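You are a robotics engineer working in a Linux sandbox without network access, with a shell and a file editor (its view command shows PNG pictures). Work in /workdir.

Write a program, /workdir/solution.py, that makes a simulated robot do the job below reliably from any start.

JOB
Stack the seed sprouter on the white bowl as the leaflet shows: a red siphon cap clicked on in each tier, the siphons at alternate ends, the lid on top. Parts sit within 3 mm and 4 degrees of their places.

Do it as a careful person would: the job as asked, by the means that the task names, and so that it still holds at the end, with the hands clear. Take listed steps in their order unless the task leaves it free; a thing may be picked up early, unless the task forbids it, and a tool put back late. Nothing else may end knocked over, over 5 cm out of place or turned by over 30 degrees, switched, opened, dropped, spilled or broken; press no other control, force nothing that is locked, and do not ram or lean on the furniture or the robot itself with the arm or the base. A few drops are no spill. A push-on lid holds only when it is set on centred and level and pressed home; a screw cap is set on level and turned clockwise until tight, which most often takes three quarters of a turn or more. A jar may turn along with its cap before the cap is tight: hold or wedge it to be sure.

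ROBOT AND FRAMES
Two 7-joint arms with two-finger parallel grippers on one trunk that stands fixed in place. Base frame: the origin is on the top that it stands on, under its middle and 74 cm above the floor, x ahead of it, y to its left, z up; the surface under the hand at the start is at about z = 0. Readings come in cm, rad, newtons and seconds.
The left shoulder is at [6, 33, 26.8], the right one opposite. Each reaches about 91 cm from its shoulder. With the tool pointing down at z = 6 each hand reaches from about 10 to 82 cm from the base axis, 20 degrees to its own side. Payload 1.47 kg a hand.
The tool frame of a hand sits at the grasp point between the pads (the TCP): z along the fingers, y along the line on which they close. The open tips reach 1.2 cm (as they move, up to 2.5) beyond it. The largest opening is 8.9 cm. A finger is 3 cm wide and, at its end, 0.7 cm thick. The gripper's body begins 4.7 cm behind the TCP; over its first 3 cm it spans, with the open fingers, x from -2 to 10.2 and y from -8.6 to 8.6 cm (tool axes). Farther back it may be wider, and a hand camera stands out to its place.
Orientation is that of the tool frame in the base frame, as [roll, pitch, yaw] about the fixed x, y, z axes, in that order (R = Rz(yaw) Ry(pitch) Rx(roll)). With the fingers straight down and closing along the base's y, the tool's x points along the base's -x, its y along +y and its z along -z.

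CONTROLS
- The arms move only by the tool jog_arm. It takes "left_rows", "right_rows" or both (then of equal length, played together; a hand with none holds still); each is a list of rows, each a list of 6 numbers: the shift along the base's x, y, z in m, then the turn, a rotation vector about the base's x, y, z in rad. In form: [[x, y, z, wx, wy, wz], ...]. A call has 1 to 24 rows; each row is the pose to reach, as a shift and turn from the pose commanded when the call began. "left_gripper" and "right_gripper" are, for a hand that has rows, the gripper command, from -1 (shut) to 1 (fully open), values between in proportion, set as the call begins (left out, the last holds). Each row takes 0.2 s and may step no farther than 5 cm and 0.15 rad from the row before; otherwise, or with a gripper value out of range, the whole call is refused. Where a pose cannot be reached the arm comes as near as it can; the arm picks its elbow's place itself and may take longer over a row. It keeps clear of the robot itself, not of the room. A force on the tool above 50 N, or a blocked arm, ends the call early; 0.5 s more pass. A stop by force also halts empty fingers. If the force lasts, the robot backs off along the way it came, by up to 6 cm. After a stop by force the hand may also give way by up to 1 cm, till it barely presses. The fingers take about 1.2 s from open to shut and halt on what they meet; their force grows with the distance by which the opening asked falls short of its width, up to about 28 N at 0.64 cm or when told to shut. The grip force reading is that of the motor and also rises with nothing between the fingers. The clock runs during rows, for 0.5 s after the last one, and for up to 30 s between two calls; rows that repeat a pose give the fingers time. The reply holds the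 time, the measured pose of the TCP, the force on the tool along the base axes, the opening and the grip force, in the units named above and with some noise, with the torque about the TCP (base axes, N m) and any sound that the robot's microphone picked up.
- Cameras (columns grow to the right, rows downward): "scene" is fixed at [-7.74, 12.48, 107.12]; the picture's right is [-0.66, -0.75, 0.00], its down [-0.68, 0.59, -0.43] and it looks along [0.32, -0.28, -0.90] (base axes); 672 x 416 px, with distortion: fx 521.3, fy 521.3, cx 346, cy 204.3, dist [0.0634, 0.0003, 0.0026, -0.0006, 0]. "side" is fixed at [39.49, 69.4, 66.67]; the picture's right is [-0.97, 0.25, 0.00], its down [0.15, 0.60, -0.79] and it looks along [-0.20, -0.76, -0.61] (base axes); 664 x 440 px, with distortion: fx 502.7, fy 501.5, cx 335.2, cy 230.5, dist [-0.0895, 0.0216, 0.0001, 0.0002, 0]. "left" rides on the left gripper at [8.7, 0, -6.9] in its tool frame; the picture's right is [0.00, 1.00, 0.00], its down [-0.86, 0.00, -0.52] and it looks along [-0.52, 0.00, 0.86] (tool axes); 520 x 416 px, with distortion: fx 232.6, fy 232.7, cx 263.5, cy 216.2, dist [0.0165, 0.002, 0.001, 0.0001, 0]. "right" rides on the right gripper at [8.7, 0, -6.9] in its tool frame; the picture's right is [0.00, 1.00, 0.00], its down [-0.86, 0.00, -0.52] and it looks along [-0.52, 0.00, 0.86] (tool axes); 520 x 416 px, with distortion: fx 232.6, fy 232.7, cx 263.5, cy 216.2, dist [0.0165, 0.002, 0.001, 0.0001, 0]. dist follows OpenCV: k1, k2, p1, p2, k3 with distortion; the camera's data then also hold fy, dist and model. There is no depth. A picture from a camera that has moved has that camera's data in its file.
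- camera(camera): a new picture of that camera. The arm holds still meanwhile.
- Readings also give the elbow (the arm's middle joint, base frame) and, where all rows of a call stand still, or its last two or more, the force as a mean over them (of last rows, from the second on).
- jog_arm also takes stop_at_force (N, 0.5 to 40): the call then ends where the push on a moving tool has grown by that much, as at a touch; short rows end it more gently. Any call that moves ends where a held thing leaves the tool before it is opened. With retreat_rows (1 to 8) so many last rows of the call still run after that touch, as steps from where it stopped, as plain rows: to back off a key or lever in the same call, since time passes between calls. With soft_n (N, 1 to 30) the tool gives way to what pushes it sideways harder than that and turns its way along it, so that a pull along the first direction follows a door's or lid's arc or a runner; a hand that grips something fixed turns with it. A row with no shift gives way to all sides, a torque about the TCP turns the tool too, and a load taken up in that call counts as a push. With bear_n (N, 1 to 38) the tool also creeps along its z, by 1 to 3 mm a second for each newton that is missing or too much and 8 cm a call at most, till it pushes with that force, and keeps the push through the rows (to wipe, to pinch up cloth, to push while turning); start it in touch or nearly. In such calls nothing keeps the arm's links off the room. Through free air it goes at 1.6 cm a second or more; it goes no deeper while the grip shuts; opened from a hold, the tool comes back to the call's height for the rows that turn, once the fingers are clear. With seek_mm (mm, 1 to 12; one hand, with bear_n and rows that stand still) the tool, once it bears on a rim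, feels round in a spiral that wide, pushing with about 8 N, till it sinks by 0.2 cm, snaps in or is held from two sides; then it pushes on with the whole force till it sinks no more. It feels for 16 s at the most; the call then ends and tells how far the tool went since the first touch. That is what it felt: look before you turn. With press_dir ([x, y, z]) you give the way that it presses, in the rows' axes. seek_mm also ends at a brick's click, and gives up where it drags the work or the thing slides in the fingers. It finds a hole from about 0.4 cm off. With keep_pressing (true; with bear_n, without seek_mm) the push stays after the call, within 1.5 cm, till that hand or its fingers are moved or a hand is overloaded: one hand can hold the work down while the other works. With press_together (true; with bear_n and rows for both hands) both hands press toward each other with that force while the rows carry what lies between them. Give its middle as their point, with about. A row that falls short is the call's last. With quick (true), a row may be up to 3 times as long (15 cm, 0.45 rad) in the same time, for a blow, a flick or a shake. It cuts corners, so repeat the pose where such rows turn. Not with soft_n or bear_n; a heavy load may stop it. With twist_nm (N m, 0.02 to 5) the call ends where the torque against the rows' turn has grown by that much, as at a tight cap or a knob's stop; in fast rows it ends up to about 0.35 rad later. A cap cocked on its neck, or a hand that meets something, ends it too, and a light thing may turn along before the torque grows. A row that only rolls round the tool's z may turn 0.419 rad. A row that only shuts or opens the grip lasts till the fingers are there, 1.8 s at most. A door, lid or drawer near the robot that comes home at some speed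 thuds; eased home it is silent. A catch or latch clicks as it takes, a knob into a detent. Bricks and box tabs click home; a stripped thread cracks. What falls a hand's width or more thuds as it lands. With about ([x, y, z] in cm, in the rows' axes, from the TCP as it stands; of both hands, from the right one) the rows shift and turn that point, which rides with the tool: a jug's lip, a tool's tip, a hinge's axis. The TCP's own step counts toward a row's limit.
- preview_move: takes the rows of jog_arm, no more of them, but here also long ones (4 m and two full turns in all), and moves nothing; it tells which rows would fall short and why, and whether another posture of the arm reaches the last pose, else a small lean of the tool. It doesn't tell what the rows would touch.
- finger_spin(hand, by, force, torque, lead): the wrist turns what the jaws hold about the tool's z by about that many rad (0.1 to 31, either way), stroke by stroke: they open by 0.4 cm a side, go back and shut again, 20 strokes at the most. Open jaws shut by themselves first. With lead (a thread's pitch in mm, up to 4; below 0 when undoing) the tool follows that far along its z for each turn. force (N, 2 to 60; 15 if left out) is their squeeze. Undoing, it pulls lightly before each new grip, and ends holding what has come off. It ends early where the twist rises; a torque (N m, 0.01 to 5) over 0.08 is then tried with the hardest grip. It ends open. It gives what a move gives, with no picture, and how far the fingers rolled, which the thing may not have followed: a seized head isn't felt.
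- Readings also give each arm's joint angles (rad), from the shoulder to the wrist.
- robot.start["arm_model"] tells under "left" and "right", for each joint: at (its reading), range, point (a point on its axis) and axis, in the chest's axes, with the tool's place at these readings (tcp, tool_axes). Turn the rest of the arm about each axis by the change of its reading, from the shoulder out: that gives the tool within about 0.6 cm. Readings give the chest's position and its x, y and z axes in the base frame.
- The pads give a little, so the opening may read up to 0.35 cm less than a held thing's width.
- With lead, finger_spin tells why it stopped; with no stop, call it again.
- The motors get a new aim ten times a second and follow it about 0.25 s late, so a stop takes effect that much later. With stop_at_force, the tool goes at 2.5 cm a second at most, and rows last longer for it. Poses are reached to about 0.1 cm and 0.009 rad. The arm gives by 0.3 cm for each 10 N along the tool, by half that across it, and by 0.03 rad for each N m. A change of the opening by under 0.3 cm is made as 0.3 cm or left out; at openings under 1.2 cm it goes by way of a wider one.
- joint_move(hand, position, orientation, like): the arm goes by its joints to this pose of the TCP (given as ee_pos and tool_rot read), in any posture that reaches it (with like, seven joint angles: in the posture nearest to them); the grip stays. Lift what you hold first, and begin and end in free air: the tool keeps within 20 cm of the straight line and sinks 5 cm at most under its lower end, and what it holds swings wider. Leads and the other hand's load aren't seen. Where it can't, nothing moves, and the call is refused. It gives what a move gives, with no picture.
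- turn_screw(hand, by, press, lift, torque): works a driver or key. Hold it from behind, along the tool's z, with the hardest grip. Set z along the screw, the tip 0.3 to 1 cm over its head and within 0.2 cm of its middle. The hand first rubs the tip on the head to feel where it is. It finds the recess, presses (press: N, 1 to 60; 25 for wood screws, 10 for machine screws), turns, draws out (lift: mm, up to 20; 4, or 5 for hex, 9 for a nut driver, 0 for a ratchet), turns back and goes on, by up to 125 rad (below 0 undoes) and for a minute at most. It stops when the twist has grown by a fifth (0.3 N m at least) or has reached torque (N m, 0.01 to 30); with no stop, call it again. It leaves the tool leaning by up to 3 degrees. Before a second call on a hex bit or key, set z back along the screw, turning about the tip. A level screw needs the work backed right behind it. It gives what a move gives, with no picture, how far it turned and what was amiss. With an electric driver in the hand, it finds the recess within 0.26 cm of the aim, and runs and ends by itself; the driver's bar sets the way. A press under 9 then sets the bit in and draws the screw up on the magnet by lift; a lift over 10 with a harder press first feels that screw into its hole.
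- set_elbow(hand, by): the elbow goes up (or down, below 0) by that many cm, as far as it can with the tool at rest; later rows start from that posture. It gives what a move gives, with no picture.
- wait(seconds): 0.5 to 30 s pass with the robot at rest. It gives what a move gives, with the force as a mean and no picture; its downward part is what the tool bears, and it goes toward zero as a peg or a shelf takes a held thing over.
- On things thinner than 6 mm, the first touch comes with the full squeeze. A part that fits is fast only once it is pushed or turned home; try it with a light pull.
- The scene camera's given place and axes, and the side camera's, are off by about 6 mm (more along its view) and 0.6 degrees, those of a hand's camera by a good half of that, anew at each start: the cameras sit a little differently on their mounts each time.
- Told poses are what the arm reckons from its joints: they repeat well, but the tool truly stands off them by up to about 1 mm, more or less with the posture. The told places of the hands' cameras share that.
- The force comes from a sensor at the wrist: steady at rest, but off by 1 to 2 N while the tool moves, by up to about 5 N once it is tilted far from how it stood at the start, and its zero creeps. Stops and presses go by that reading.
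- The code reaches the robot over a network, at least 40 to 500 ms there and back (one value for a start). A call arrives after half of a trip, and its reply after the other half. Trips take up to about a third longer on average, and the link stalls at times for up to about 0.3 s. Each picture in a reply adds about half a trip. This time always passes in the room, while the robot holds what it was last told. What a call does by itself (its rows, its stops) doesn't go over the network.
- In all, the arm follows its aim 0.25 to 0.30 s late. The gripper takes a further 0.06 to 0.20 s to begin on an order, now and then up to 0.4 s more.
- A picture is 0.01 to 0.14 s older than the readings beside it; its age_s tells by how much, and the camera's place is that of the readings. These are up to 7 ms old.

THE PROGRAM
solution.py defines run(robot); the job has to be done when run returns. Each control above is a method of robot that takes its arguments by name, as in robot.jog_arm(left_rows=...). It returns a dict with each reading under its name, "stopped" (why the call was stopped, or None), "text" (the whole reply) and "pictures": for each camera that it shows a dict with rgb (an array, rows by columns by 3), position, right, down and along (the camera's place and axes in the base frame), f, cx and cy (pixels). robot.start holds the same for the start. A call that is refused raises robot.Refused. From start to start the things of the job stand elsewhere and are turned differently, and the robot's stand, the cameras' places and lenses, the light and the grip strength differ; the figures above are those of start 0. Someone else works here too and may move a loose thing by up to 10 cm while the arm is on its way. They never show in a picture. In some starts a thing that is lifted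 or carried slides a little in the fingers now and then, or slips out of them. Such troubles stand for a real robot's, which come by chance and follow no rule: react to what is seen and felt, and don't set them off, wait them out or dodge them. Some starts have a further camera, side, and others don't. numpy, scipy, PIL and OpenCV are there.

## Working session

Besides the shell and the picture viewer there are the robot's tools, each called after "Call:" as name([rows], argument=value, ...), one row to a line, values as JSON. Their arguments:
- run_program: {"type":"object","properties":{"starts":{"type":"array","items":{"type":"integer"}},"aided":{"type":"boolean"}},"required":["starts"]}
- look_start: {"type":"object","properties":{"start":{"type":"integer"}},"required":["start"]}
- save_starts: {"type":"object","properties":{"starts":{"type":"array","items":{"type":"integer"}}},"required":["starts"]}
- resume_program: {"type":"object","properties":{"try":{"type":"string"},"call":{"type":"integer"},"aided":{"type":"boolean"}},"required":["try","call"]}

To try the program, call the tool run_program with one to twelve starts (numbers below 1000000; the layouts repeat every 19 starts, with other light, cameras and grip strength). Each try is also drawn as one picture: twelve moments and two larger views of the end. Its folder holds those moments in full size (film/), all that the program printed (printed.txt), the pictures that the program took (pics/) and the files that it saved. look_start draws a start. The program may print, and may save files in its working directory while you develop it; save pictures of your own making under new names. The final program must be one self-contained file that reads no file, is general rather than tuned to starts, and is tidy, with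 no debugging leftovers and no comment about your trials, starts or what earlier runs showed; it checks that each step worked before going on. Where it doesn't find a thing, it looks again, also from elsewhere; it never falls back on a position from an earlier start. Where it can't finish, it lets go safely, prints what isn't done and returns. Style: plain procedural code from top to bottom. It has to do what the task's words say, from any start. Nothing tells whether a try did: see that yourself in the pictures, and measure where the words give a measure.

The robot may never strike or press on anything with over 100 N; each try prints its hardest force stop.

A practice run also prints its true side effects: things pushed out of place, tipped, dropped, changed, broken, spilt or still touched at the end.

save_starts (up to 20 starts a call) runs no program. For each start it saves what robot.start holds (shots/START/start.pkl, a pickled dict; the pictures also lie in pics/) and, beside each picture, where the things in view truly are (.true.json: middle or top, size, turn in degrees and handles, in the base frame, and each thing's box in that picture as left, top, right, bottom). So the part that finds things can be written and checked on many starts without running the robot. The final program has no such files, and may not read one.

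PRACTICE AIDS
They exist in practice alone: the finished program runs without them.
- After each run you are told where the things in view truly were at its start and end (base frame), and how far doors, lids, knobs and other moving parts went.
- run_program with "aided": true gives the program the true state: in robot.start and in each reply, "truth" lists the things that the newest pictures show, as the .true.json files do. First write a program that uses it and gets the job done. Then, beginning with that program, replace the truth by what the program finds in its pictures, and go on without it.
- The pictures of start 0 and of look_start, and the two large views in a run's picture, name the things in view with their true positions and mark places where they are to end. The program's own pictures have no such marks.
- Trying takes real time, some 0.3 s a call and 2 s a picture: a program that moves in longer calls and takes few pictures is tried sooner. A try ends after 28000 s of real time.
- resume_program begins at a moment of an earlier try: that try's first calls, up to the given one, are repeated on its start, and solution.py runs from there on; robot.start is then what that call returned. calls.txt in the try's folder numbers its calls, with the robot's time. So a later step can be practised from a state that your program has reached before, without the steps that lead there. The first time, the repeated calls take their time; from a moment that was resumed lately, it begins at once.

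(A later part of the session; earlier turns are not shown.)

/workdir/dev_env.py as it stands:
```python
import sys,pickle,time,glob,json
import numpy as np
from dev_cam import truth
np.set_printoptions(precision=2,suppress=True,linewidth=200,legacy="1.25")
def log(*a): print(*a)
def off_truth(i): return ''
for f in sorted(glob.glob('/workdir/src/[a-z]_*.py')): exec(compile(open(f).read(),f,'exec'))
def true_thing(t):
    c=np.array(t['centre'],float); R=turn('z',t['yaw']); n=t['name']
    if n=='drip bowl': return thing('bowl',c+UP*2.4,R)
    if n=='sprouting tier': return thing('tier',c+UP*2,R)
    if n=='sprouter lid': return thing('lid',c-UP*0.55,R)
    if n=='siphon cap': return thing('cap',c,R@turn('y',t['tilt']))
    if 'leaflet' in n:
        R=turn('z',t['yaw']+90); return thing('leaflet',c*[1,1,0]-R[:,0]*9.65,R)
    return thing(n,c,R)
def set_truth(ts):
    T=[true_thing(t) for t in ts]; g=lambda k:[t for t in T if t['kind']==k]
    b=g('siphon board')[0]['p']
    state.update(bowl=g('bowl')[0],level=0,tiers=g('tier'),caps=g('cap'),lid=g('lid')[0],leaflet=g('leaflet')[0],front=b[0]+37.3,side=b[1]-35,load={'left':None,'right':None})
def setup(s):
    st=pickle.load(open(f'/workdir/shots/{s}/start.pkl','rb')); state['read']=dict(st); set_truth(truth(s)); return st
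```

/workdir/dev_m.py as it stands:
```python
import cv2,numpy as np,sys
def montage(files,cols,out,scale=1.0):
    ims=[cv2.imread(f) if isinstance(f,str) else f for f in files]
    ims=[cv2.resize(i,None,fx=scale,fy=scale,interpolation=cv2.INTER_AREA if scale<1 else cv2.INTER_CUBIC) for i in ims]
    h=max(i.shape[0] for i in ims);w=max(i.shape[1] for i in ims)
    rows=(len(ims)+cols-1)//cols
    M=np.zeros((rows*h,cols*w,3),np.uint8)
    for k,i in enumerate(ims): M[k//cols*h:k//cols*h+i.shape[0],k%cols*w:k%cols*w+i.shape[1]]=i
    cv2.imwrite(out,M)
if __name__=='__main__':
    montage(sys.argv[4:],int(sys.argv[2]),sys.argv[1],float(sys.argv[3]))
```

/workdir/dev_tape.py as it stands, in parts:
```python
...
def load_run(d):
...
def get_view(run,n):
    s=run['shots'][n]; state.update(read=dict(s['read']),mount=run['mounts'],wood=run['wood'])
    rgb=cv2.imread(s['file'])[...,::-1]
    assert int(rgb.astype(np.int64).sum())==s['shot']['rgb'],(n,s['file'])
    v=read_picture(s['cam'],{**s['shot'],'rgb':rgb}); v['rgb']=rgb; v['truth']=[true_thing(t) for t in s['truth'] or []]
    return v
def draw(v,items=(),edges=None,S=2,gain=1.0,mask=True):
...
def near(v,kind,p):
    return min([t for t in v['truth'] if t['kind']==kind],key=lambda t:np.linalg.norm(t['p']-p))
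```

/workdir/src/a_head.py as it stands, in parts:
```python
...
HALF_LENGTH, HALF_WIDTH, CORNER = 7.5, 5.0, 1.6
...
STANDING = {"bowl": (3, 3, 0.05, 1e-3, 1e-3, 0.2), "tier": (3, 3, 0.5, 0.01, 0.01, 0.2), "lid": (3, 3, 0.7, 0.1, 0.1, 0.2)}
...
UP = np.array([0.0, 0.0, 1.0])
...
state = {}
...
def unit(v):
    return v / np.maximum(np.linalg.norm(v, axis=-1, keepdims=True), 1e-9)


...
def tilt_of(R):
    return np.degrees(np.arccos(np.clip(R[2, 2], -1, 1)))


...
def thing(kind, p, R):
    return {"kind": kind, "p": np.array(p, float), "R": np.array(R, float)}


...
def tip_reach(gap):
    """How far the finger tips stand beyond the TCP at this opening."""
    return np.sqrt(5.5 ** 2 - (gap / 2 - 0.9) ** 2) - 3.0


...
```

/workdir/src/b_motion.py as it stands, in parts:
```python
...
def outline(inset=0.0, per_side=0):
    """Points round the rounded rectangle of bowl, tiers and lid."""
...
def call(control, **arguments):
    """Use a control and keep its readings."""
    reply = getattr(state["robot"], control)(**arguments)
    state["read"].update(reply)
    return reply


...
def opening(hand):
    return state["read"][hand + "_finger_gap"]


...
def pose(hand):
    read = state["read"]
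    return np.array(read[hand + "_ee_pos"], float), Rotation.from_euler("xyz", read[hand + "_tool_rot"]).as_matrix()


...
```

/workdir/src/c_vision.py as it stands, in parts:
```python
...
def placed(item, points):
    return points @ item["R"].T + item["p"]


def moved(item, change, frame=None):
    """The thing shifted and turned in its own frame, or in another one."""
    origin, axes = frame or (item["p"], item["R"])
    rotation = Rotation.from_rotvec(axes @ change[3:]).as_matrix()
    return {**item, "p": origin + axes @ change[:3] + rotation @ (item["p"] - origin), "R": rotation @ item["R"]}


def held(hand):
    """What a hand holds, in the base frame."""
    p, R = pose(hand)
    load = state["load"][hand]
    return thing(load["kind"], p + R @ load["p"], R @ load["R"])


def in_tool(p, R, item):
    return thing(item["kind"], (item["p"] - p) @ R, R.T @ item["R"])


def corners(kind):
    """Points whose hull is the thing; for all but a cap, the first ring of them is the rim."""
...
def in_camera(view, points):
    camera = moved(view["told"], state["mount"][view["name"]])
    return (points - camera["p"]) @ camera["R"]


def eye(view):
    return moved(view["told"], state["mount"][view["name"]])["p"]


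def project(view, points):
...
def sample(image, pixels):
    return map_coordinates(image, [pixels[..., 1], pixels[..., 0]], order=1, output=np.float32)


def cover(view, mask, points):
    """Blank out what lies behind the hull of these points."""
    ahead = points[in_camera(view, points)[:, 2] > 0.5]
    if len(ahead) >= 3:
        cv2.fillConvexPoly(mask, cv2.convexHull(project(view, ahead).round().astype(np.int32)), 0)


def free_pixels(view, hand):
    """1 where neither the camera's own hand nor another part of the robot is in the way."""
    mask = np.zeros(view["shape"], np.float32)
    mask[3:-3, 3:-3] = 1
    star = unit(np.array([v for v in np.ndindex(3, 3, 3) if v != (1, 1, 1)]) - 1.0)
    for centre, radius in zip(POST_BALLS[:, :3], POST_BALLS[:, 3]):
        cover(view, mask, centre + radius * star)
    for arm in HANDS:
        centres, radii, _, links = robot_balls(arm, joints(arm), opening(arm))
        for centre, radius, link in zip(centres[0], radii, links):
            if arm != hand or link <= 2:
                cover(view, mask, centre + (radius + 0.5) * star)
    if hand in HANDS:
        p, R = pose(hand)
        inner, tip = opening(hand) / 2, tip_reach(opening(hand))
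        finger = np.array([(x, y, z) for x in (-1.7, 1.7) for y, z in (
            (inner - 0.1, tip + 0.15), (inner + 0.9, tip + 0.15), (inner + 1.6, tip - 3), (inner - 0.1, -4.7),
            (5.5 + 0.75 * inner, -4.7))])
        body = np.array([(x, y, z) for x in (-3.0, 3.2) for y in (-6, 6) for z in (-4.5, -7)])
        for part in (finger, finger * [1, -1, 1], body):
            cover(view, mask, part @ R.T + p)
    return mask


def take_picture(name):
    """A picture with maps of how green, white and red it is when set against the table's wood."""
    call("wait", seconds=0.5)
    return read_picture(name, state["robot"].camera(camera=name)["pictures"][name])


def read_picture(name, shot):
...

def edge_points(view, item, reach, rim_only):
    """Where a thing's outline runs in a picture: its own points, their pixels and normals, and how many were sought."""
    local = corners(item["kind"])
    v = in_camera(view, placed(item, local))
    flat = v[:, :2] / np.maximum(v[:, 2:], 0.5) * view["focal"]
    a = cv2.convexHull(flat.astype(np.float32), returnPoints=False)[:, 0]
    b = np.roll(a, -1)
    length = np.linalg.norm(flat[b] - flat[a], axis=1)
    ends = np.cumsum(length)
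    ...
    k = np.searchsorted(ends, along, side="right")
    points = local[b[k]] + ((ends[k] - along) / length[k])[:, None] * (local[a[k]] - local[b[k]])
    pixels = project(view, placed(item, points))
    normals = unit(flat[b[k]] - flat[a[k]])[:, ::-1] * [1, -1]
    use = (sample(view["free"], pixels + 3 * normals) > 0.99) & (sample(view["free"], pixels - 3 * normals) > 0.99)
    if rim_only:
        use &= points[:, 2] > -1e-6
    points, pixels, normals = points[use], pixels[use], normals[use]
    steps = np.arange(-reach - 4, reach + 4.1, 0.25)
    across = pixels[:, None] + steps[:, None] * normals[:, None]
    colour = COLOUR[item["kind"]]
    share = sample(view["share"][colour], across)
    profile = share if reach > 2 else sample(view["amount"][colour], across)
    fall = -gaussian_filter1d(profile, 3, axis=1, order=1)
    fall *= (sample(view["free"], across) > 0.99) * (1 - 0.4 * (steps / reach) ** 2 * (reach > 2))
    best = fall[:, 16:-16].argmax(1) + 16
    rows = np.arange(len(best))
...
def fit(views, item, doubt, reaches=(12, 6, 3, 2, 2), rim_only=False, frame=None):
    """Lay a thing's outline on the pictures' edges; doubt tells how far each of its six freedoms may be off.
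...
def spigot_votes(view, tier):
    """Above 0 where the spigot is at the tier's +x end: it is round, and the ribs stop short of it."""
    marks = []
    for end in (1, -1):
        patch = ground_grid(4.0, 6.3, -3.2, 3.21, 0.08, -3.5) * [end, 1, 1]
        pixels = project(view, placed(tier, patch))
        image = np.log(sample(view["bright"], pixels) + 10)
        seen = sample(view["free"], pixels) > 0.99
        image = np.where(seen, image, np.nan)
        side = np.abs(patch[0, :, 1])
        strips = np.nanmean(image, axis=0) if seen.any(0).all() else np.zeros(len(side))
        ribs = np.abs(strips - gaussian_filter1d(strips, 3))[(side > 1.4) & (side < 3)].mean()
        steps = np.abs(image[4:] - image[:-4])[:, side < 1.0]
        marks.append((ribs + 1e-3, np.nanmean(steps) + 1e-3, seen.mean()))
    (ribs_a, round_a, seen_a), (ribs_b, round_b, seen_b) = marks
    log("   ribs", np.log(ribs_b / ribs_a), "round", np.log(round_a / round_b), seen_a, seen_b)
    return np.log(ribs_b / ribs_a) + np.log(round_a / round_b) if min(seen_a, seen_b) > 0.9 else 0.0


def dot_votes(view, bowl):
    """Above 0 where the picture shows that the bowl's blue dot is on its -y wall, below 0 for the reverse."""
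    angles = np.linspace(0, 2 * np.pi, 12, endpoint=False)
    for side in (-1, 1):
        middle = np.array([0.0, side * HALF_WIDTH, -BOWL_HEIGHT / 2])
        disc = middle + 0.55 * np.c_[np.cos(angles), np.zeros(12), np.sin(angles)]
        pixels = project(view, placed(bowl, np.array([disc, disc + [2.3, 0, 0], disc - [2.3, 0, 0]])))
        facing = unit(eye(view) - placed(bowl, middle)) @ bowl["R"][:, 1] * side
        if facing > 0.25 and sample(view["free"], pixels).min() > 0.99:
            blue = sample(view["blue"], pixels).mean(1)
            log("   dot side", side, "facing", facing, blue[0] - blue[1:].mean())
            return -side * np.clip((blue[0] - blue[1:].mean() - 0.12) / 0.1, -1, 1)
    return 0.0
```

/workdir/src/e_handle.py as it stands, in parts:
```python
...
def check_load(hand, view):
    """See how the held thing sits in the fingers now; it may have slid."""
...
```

View /workdir/v/x.png

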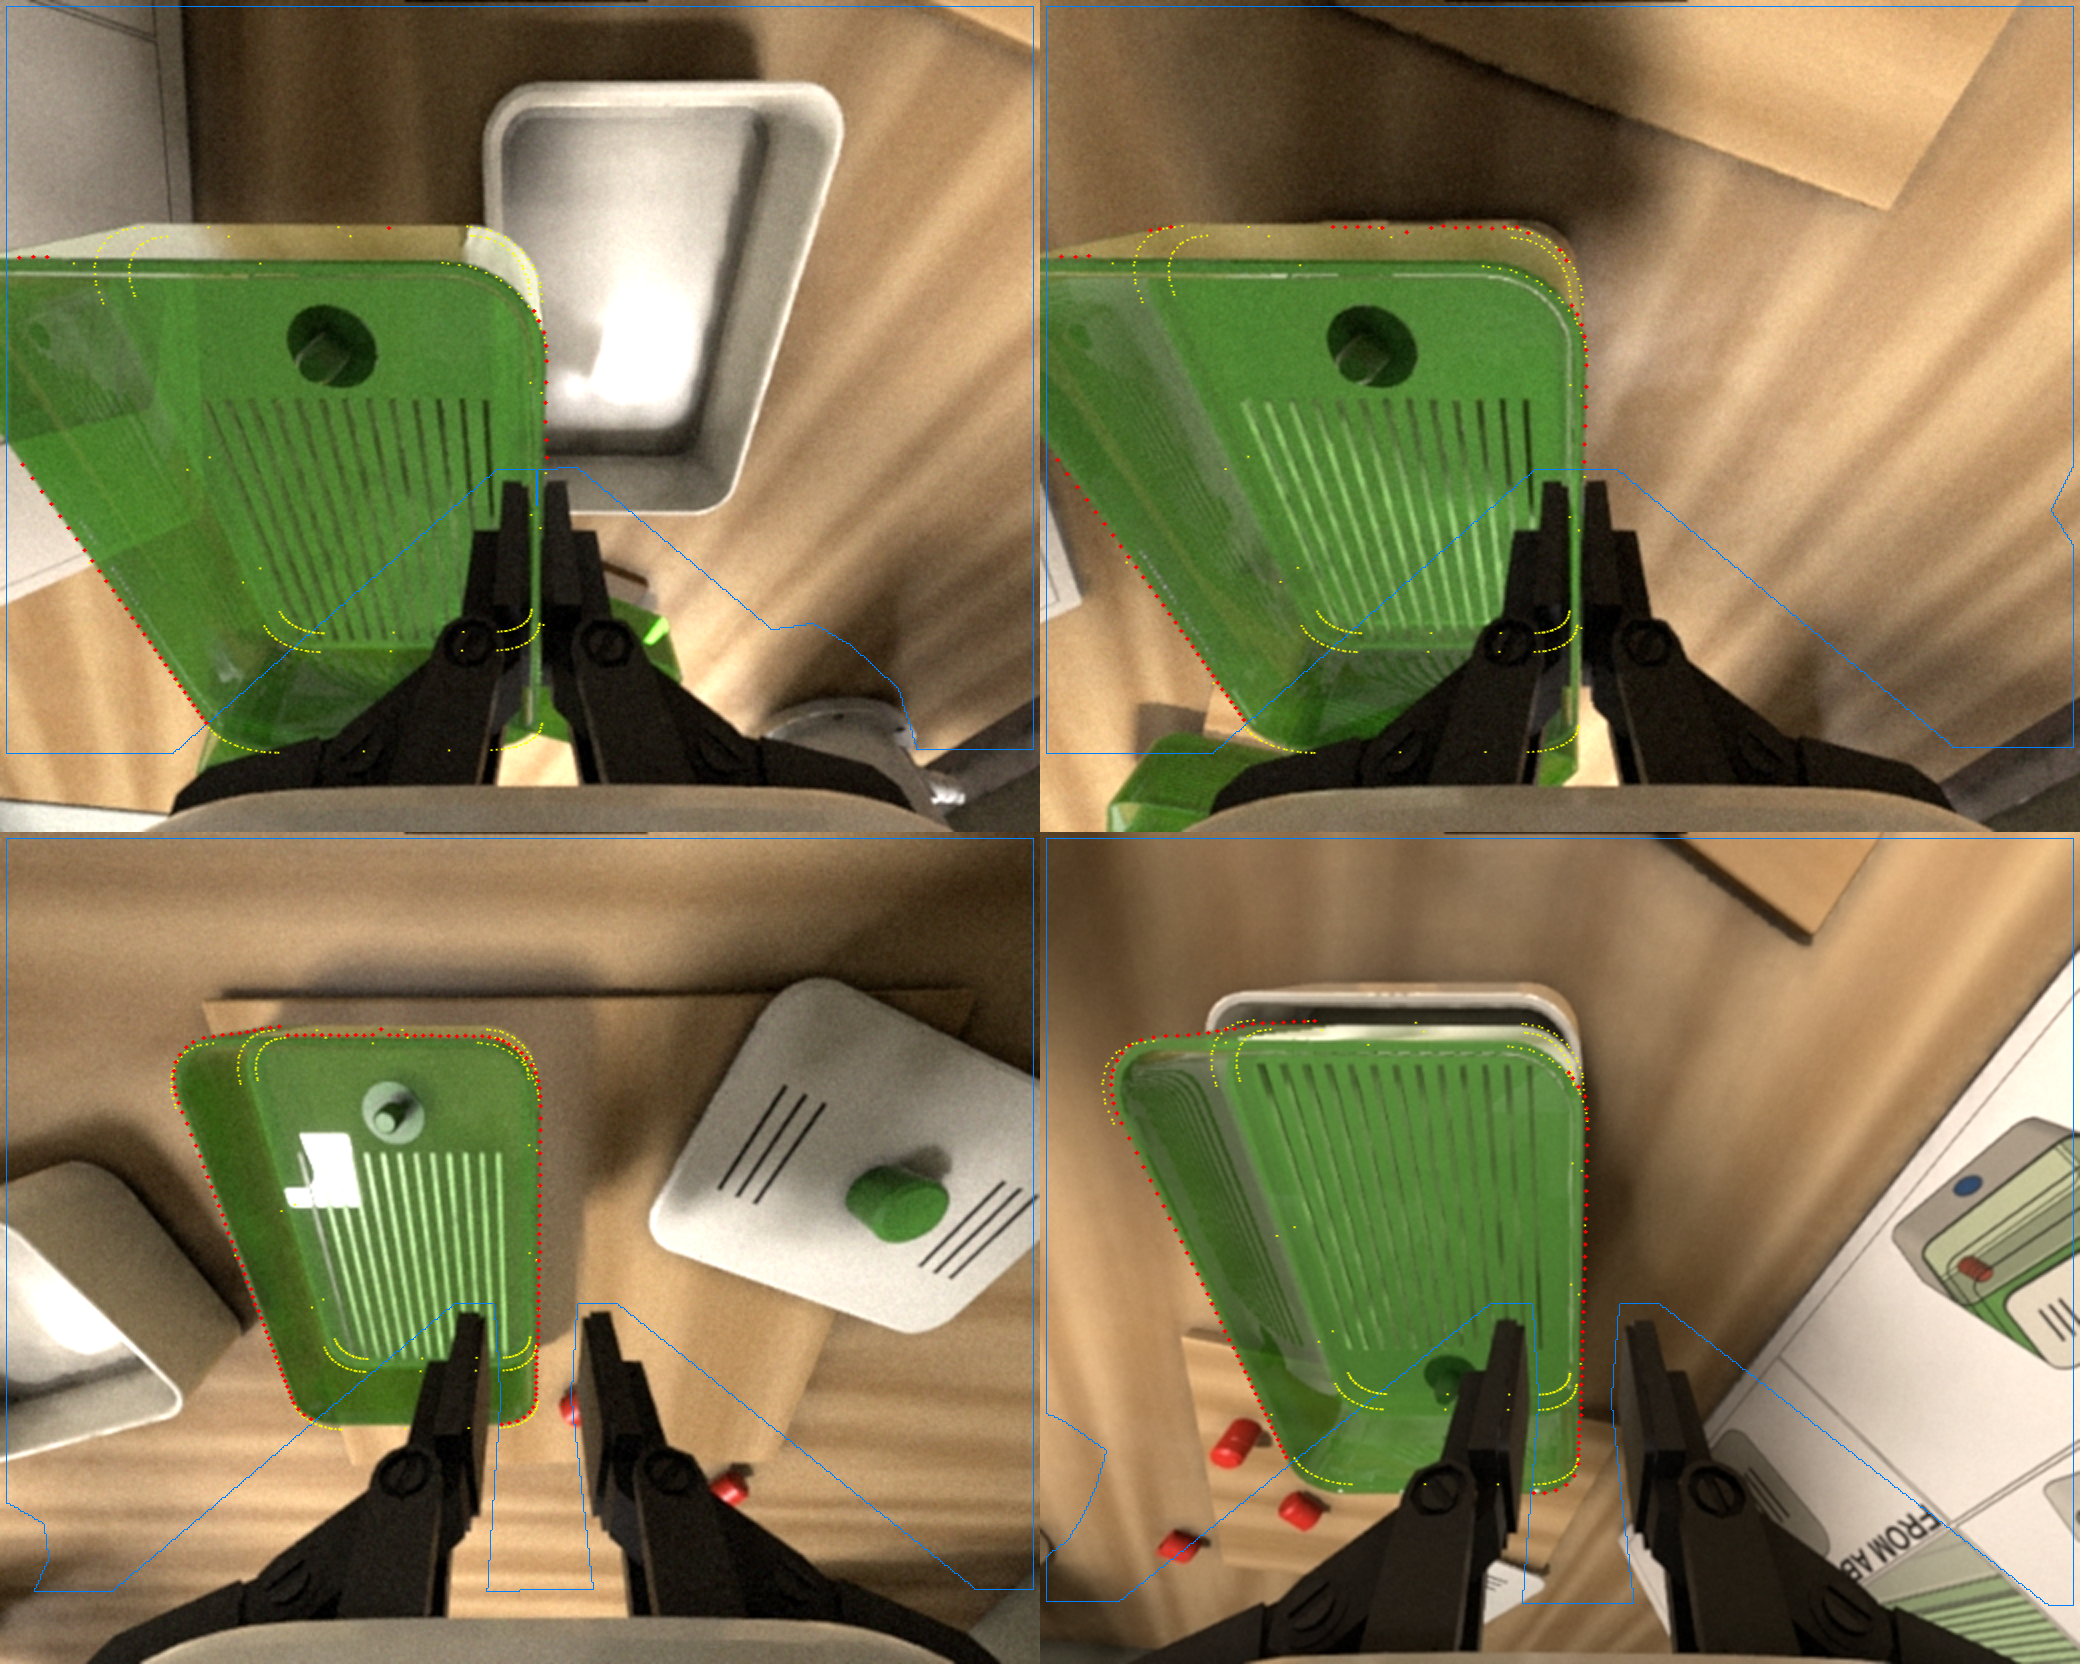

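```bash
cd /workdir && cat > dev_x.py <<'E'
from dev_tape import *
from dev_m import montage
run=load_run('013'); rows=[]
for n in list(run['shots'])[:60]:
    v=get_view(run,n)
    for t in v['truth']:
        if t['kind']!='tier': continue
        for nx,ny,half,ln in ((1,0,7.5,3),(-1,0,7.5,3),(0,1,5,5),(0,-1,5,5)):
            nrm=np.array([nx,ny,0.]); tan=np.array([-ny,nx,0.])
            P=placed(t,nrm*half+np.linspace(-ln,ln,9)[:,None]*tan-UP*1.7)
            f=unit(eye(v)-P)@(t['R']@nrm)
            px=project(v,P); wid=np.linalg.norm(project(v,P+UP*1.7)-px,axis=1)*f
            ok=(sample(v['free'],px)>0.99)&(f>0.05)&(in_camera(v,P)[:,2]>3)&(np.linalg.norm(eye(v)-P,axis=1)<35)
            rows+=list(zip(f[ok],sample(v['share']['green'],px)[ok]))
rows=np.array(rows)
for a in np.arange(0.05,0.9,0.05):
    s=rows[(rows[:,0]>=a)&(rows[:,0]<a+0.05),1]
    if len(s): print(round(a,2),len(s),np.percentile(s,[5,25,50,75,95]))
ims=[]
for n in (73,173,353,373,52):
    v=get_view(run,n); h=v['name']; p,R=pose(h); im=draw(v,gain=2.5,mask=False)
    inner, tip = opening(h) / 2, tip_reach(opening(h))
    for part in ([(inner - 0.05, tip + 0.1), (inner + 0.8, tip + 0.1), (inner + 1.55, tip - 2), (inner+1.7,tip-4),(inner - 0.05, -4.7)],[(inner+1.9,tip-3.6),(5.3+0.75*inner,-4.7),(inner,-4.7)],[(-6,-4.5),(6,-4.5),(6,-7),(-6,-7)]):
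        for s in (1,-1):
            P=np.array([(x,s*y,z) for x in ((-1.6,1.6) if part[0][0]>-5 else (-3,3.2)) for y,z in part])@R.T+p
            P=P[in_camera(v,P)[:,2]>0.5]
            cv2.polylines(im,[cv2.convexHull(((project(v,P)+0.5)*2).astype(np.int32))],True,(0,255,255),1)
    ims.append(im[350:])
montage(ims,2,'v/x.png')
E
python dev_x.py
```

```text
0.05 42 [0.   0.08 0.27 0.6  0.94]
0.1 139 [0.   0.01 0.13 0.23 0.42]
0.15 90 [0.11 0.22 0.34 0.46 0.6 ]
0.2 19 [0.1  0.45 0.68 0.76 0.92]
0.25 19 [0.64 0.75 0.83 0.98 1.  ]
0.3 21 [0.91 1.   1.   1.   1.  ]
0.35 7 [0.91 0.99 1.   1.   1.  ]
0.4 19 [1. 1. 1. 1. 1.]
0.45 25 [1. 1. 1. 1. 1.]
0.5 71 [1. 1. 1. 1. 1.]
0.55 32 [1. 1. 1. 1. 1.]
0.6 22 [1. 1. 1. 1. 1.]
0.65 8 [1. 1. 1. 1. 1.]
0.7 7 [1. 1. 1. 1. 1.]
0.75 13 [1. 1. 1. 1. 1.]
```

View /workdir/v/x.png

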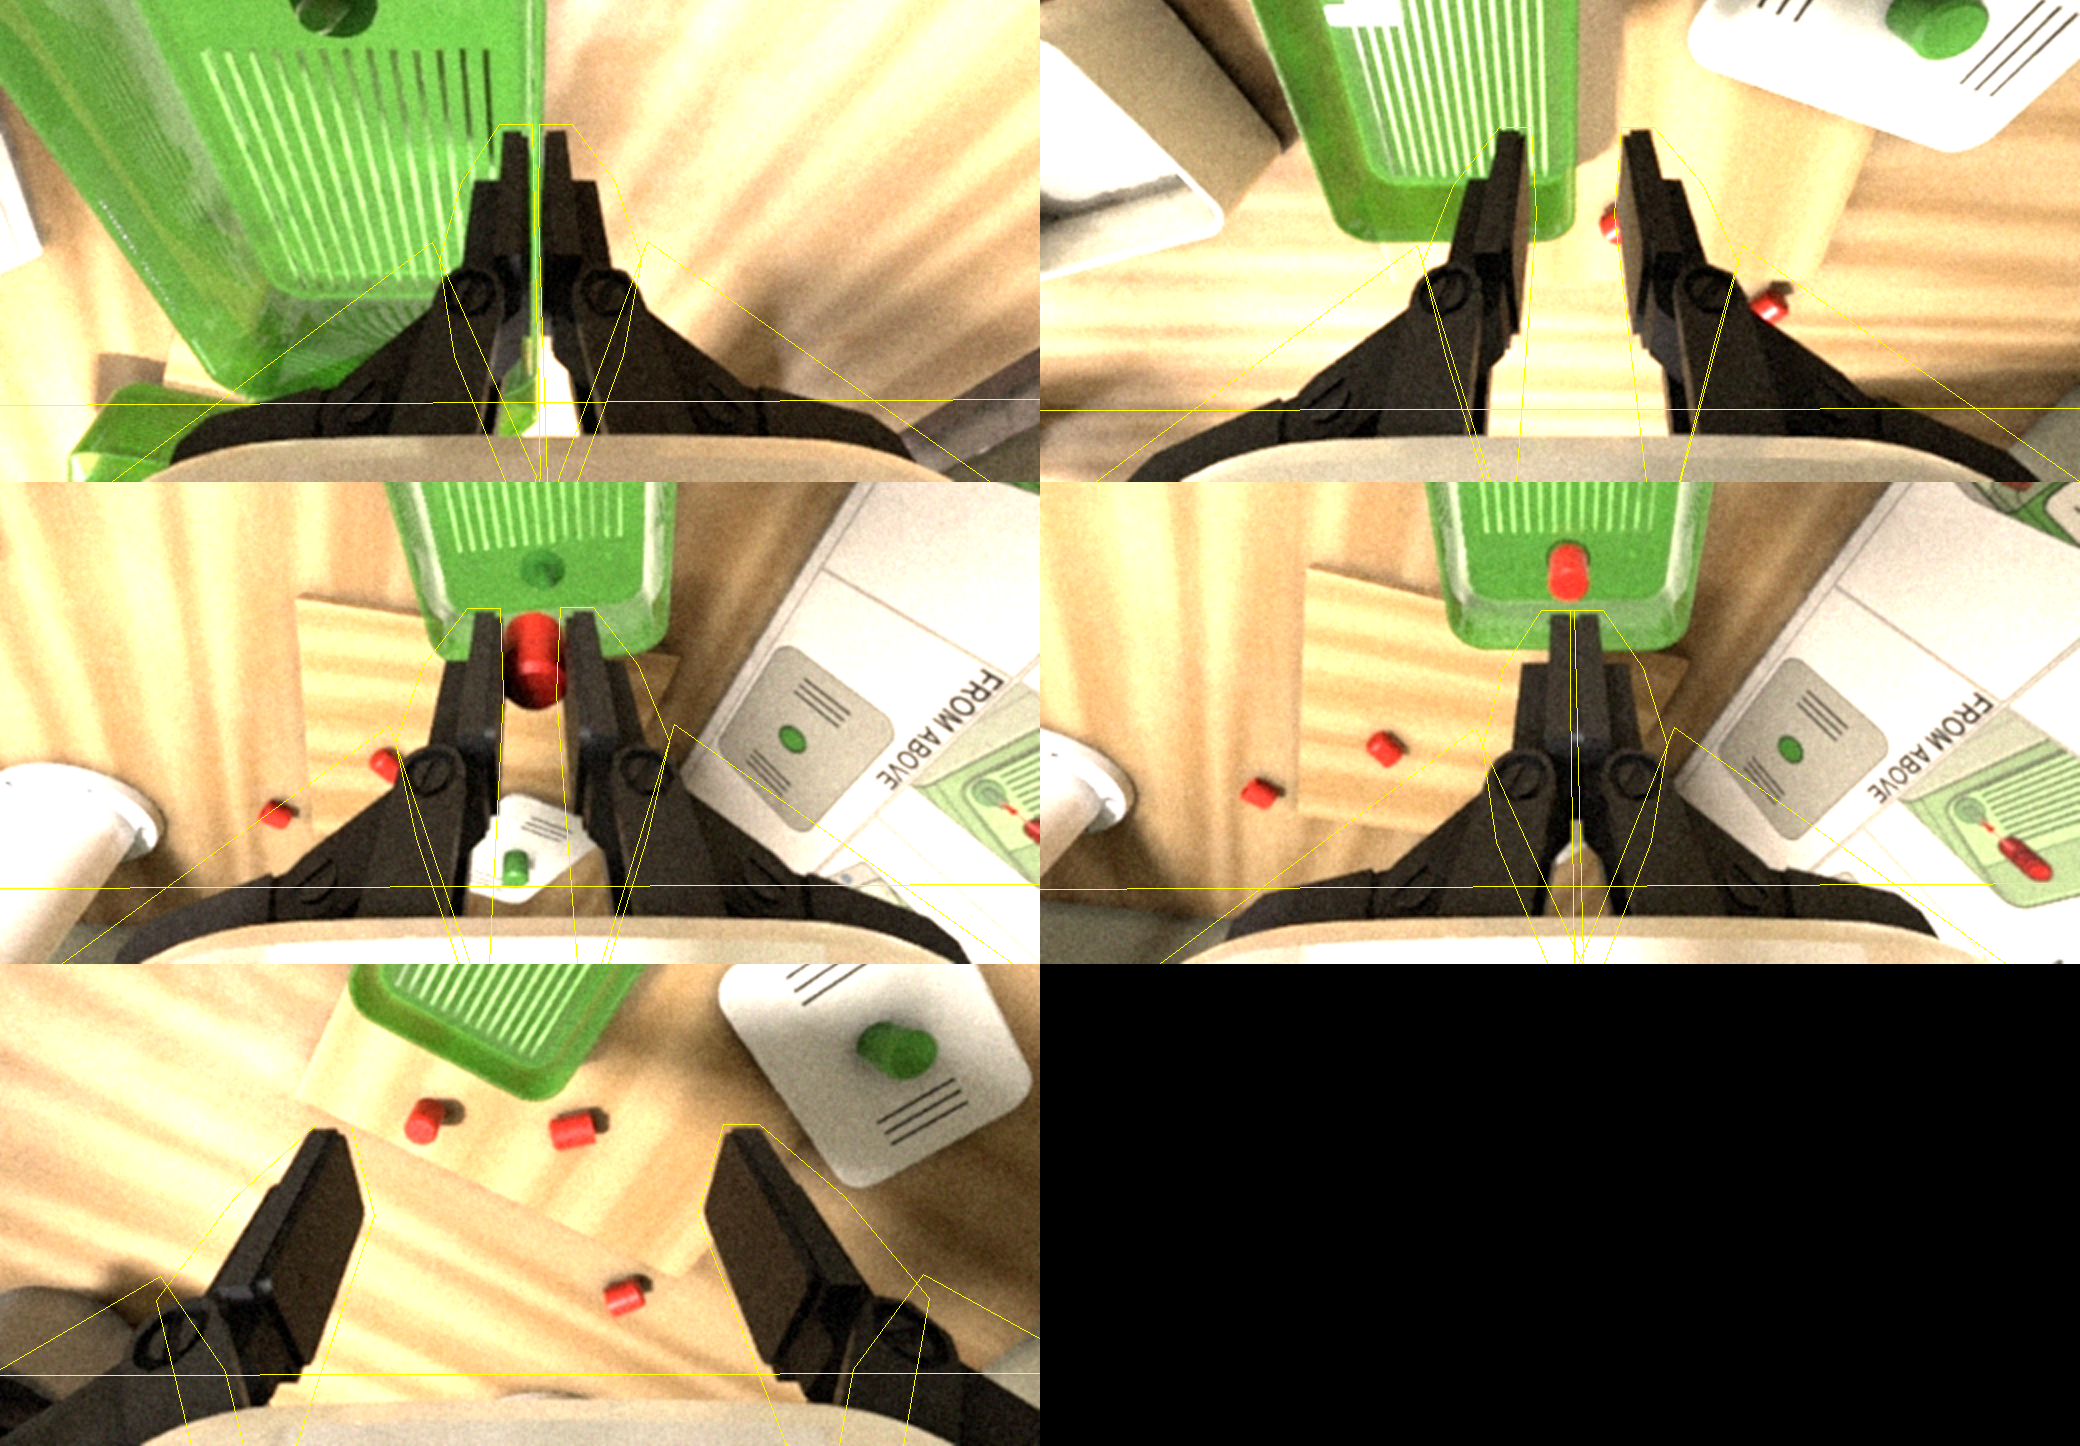

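```bash
cd /workdir && python - <<'E'
def sub(path,old,new,count=1):
    s=open(path).read()
    assert s.count(old)>=1,(path,old)
    open(path,'w').write(s.replace(old,new) if count==0 else s.replace(old,new,count))
V='src/c_vision.py'
s=open(V).read()
a=s.index('def edge_points'); b=s.index('    steps = np.arange(-reach - 4')
s=s[:a]+'''def hull_points(view, item, local):
    """Points of a thing evenly along the outline that these corners make in a picture, and the outline's normals."""
    v = in_camera(view, placed(item, local))
    flat = v[:, :2] / np.maximum(v[:, 2:], 0.5)
    a = cv2.convexHull(flat.astype(np.float32), returnPoints=False)[:, 0]
    b = np.roll(a, -1)
    length = np.linalg.norm(flat[b] - flat[a], axis=1)
    ends = np.cumsum(length)
    along = np.linspace(0, ends[-1], 48 if item["kind"] == "cap" else 180, endpoint=False)
    k = np.searchsorted(ends, along, side="right")
    share = ((ends[k] - along) / length[k] / v[a[k], 2])[:, None]
    share /= share + ((along - ends[k] + length[k]) / length[k] / v[b[k], 2])[:, None]
    return local[b[k]] + share * (local[a[k]] - local[b[k]]), unit(flat[b[k]] - flat[a[k]])[:, ::-1] * [1, -1]


def contour(view, item, rim_only):
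    """Where a thing's colour ends in a picture; a tier's glossy wall shows no green at a grazing angle."""
    local = corners(item["kind"])
    if item["kind"] == "cap":
        return hull_points(view, item, local)
    rim, low = hull_points(view, item, local[:len(outline())]), hull_points(view, item, local)
    points, normals = np.vstack([rim[0], low[0]]), np.vstack([rim[1], low[1]])
    outward = unit(np.sign(points) * np.maximum(np.abs(points) - [HALF_LENGTH - CORNER, HALF_WIDTH - CORNER, 9], 0))
    facing = (unit((eye(view) - item["p"]) @ item["R"] - points) * outward).sum(1)
    grazing, plain = (0.17, 0.32) if item["kind"] == "tier" else (0.0, -0.1)
    use = np.where(np.arange(len(points)) < len(rim[0]), facing < grazing,
                   (facing > plain) & (points[:, 2] < -1e-6) & (not rim_only))
    return points[use], normals[use]


def edge_points(view, item, reach, rim_only):
    """Where a thing's outline runs in a picture: its own points, their pixels and normals, and how many were sought."""
    points, normals = contour(view, item, rim_only)
    pixels = project(view, placed(item, points))
    use = (sample(view["free"], pixels + 3 * normals) > 0.99) & (sample(view["free"], pixels - 3 * normals) > 0.99)
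    points, pixels, normals = points[use], pixels[use], normals[use]
'''+s[b:]
a=s.index('        finger = np.array([(x, y, z)'); b=s.index('    return mask\n\n\ndef take_picture')
s=s[:a]+'''        finger = ((-0.05, tip + 0.12), (0.8, tip + 0.12), (1.55, tip - 2), (1.7, tip - 4), (-0.05, -4.7))
        link = ((1.9, tip - 4.0), (4.6 - inner / 4, -4.7), (0, -4.7))
        for part in (finger, link):
            for side in (-1, 1):
                cover(view, mask, np.array([(x, side * (inner + y), z) for x in (-1.6, 1.6) for y, z in part]) @ R.T + p)
        cover(view, mask, np.array([(x, y, z) for x in (-3.0, 3.2) for y in (-6, 6) for z in (-4.55, -7)]) @ R.T + p)
'''+s[b:]
s=s.replace('''    return read_picture(name, state["robot"].camera(camera=name)["pictures"][name])''','''    return read_picture(name, call("camera", camera=name)["pictures"][name])''')
a=s.index('        image = np.log(sample(view["bright"], pixels) + 10)'); b=s.index('def dot_votes')
s=s[:a]+'''        if sample(view["free"], pixels).mean() < 0.95:
            return 0.0
        image = np.log(sample(view["bright"], pixels) + 10)
        side, strips = np.abs(patch[0, :, 1]), image.mean(0)
        ribs = np.abs(strips - gaussian_filter1d(strips, 3))[(side > 1.4) & (side < 3)].mean()
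        marks.append(np.log((np.abs(image[4:] - image[:-4])[:, side < 1.0].mean() + 1e-3) / (ribs + 1e-3)))
    log("   spigot", marks[0] - marks[1])
    return marks[0] - marks[1]


'''+s[b:]
open(V,'w').write(s)
sub('src/b_motion.py','''    """Use a control and keep its readings."""
    reply = getattr(state["robot"], control)(**arguments)
    state["read"].update(reply)
''','''    """Use a control; keep its readings and what was heard."""
    reply = getattr(state["robot"], control)(**arguments)
    state["read"].update(reply)
    state["heard"] += str(reply.get("heard", ""))
''')
E
cat > dev_x.py <<'E'
from dev_tape import *
from dev_m import montage
run=load_run('013'); ims=[]
for n in (52,56,67,73,82,169,173,184,190,232,240,288,299,302,308,314):
    v=get_view(run,n); h=v['name']; t=near(v,'tier',pose(h)[0])
    if opening(h)<0.5:
        fr=pose(h); L=in_tool(*fr,t); L0=thing('tier',[0,np.sign(L['p'][1])*4.86,0.45],np.round(L['R']))
        state['load']={h:L0}; check_load(h,v); s=held(h)
    else: s=fit([v],moved(t,np.array([.2,.2,.1,0,0,.02])),STANDING['tier'])
    print(n,'err',s['p']-t['p'],'tilt',tilt_of(s['R']),s.get('found'),s.get('spread'))
    if n in (67,184,299,288): ims.append(draw(v,[s],edge_points(v,s,2,False),gain=1.6))
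montage(ims,2,'v/x.png',0.8)
E
python dev_x.py
```

```text
52 err [ 0.08  0.1  -0.18] tilt 0.1999150535736317 1.0 0.03136490001960494
56 err [ 0.11  0.11 -0.16] tilt 0.444480781780354 1.0 0.030849719608523677
   in hand [-0.19 -4.92  0.42] shift [-0.19 -0.06 -0.03] turn [ 0.15  0.23 -0.05] found 0.9285714285714286 0.0933220710674085 
67 err [ 0.06  0.01 -0.15] tilt 0.39513499582200123 None None
   in hand [-0.16 -4.91  0.4 ] shift [-0.16 -0.05 -0.05] turn [ 0.16  0.27 -0.06] found 0.9571428571428572 0.09235235407270086 
73 err [ 0.01 -0.02 -0.17] tilt 0.6987594061174586 None None
   in hand [-0.17 -4.91  0.41] shift [-0.17 -0.05 -0.04] turn [ 0.12  0.23 -0.09] found 0.9428571428571428 0.09512423174198215 
82 err [ 0.11  0.02 -0.13] tilt 0.7282301351883754 None None
169 err [ 0.06  0.05 -0.16] tilt 0.16265776048930836 1.0 0.03278217406885792
173 err [ 0.11  0.04 -0.14] tilt 0.3933069704707197 0.9818181818181818 0.032626193329522005
   in hand [ 0.32 -4.92  0.18] shift [ 0.32 -0.06 -0.27] turn [ 0.29 -0.31 -0.11] found 0.9583333333333334 0.08233796643367937 
184 err [ 0.09 -0.04 -0.17] tilt 0.4656819244708272 None None
   in hand [ 0.33 -4.92  0.19] shift [ 0.33 -0.06 -0.26] turn [ 0.59 -0.3  -0.08] found 0.9591836734693877 0.08135014843483233 
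190 err [ 0.16  0.01 -0.13] tilt 1.5187405192508845 None None
232 err [ 0.02 -0.03  0.04] tilt 2.5680067869820866 0.9936708860759493 0.024446469779613553
   in hand [-0.03 -4.84  0.48] shift [-0.03  0.02  0.03] turn [ 0.07 -0.29  0.01] found 0.9680851063829787 0.087976707327452 
240 err [ 0.06 -0.09  0.05] tilt 0.5284913115817593 None None
288 err [-0.05  0.02  0.01] tilt 2.795111593012328 0.9683544303797469 0.02322375661745454
   in hand [ 0.39 -4.89  0.22] shift [ 0.39 -0.03 -0.23] turn [-0.01 -0.11 -0.01] found 0.8690476190476191 0.07944191336280675 
299 err [ 0.07 -0.14  0.03] tilt 0.443394495056748 None None
   in hand [ 0.42 -4.89  0.26] shift [ 0.42 -0.03 -0.19] turn [-0.06 -0.07  0.06] found 0.9036144578313253 0.08084562804641426 
302 err [-0.15  0.6  -0.13] tilt 20.237060997748195 None None
   in hand [-0.04 -4.87  0.08] shift [-0.04 -0.01 -0.37] turn [ 0.04 14.76 -0.58] found 0.8709677419354839 0.23507439044835024 
308 err [ 0.01  0.14 -0.03] tilt 4.978161675153648 None None
   in hand [-0.41 -4.86  0.13] shift [-0.41 -0.   -0.32] turn [ 0.03 14.96 -0.01] found 0.8333333333333334 0.2110650963285839 
314 err [ 0.19 -0.32  0.07] tilt 0.119742793740665 None None
```

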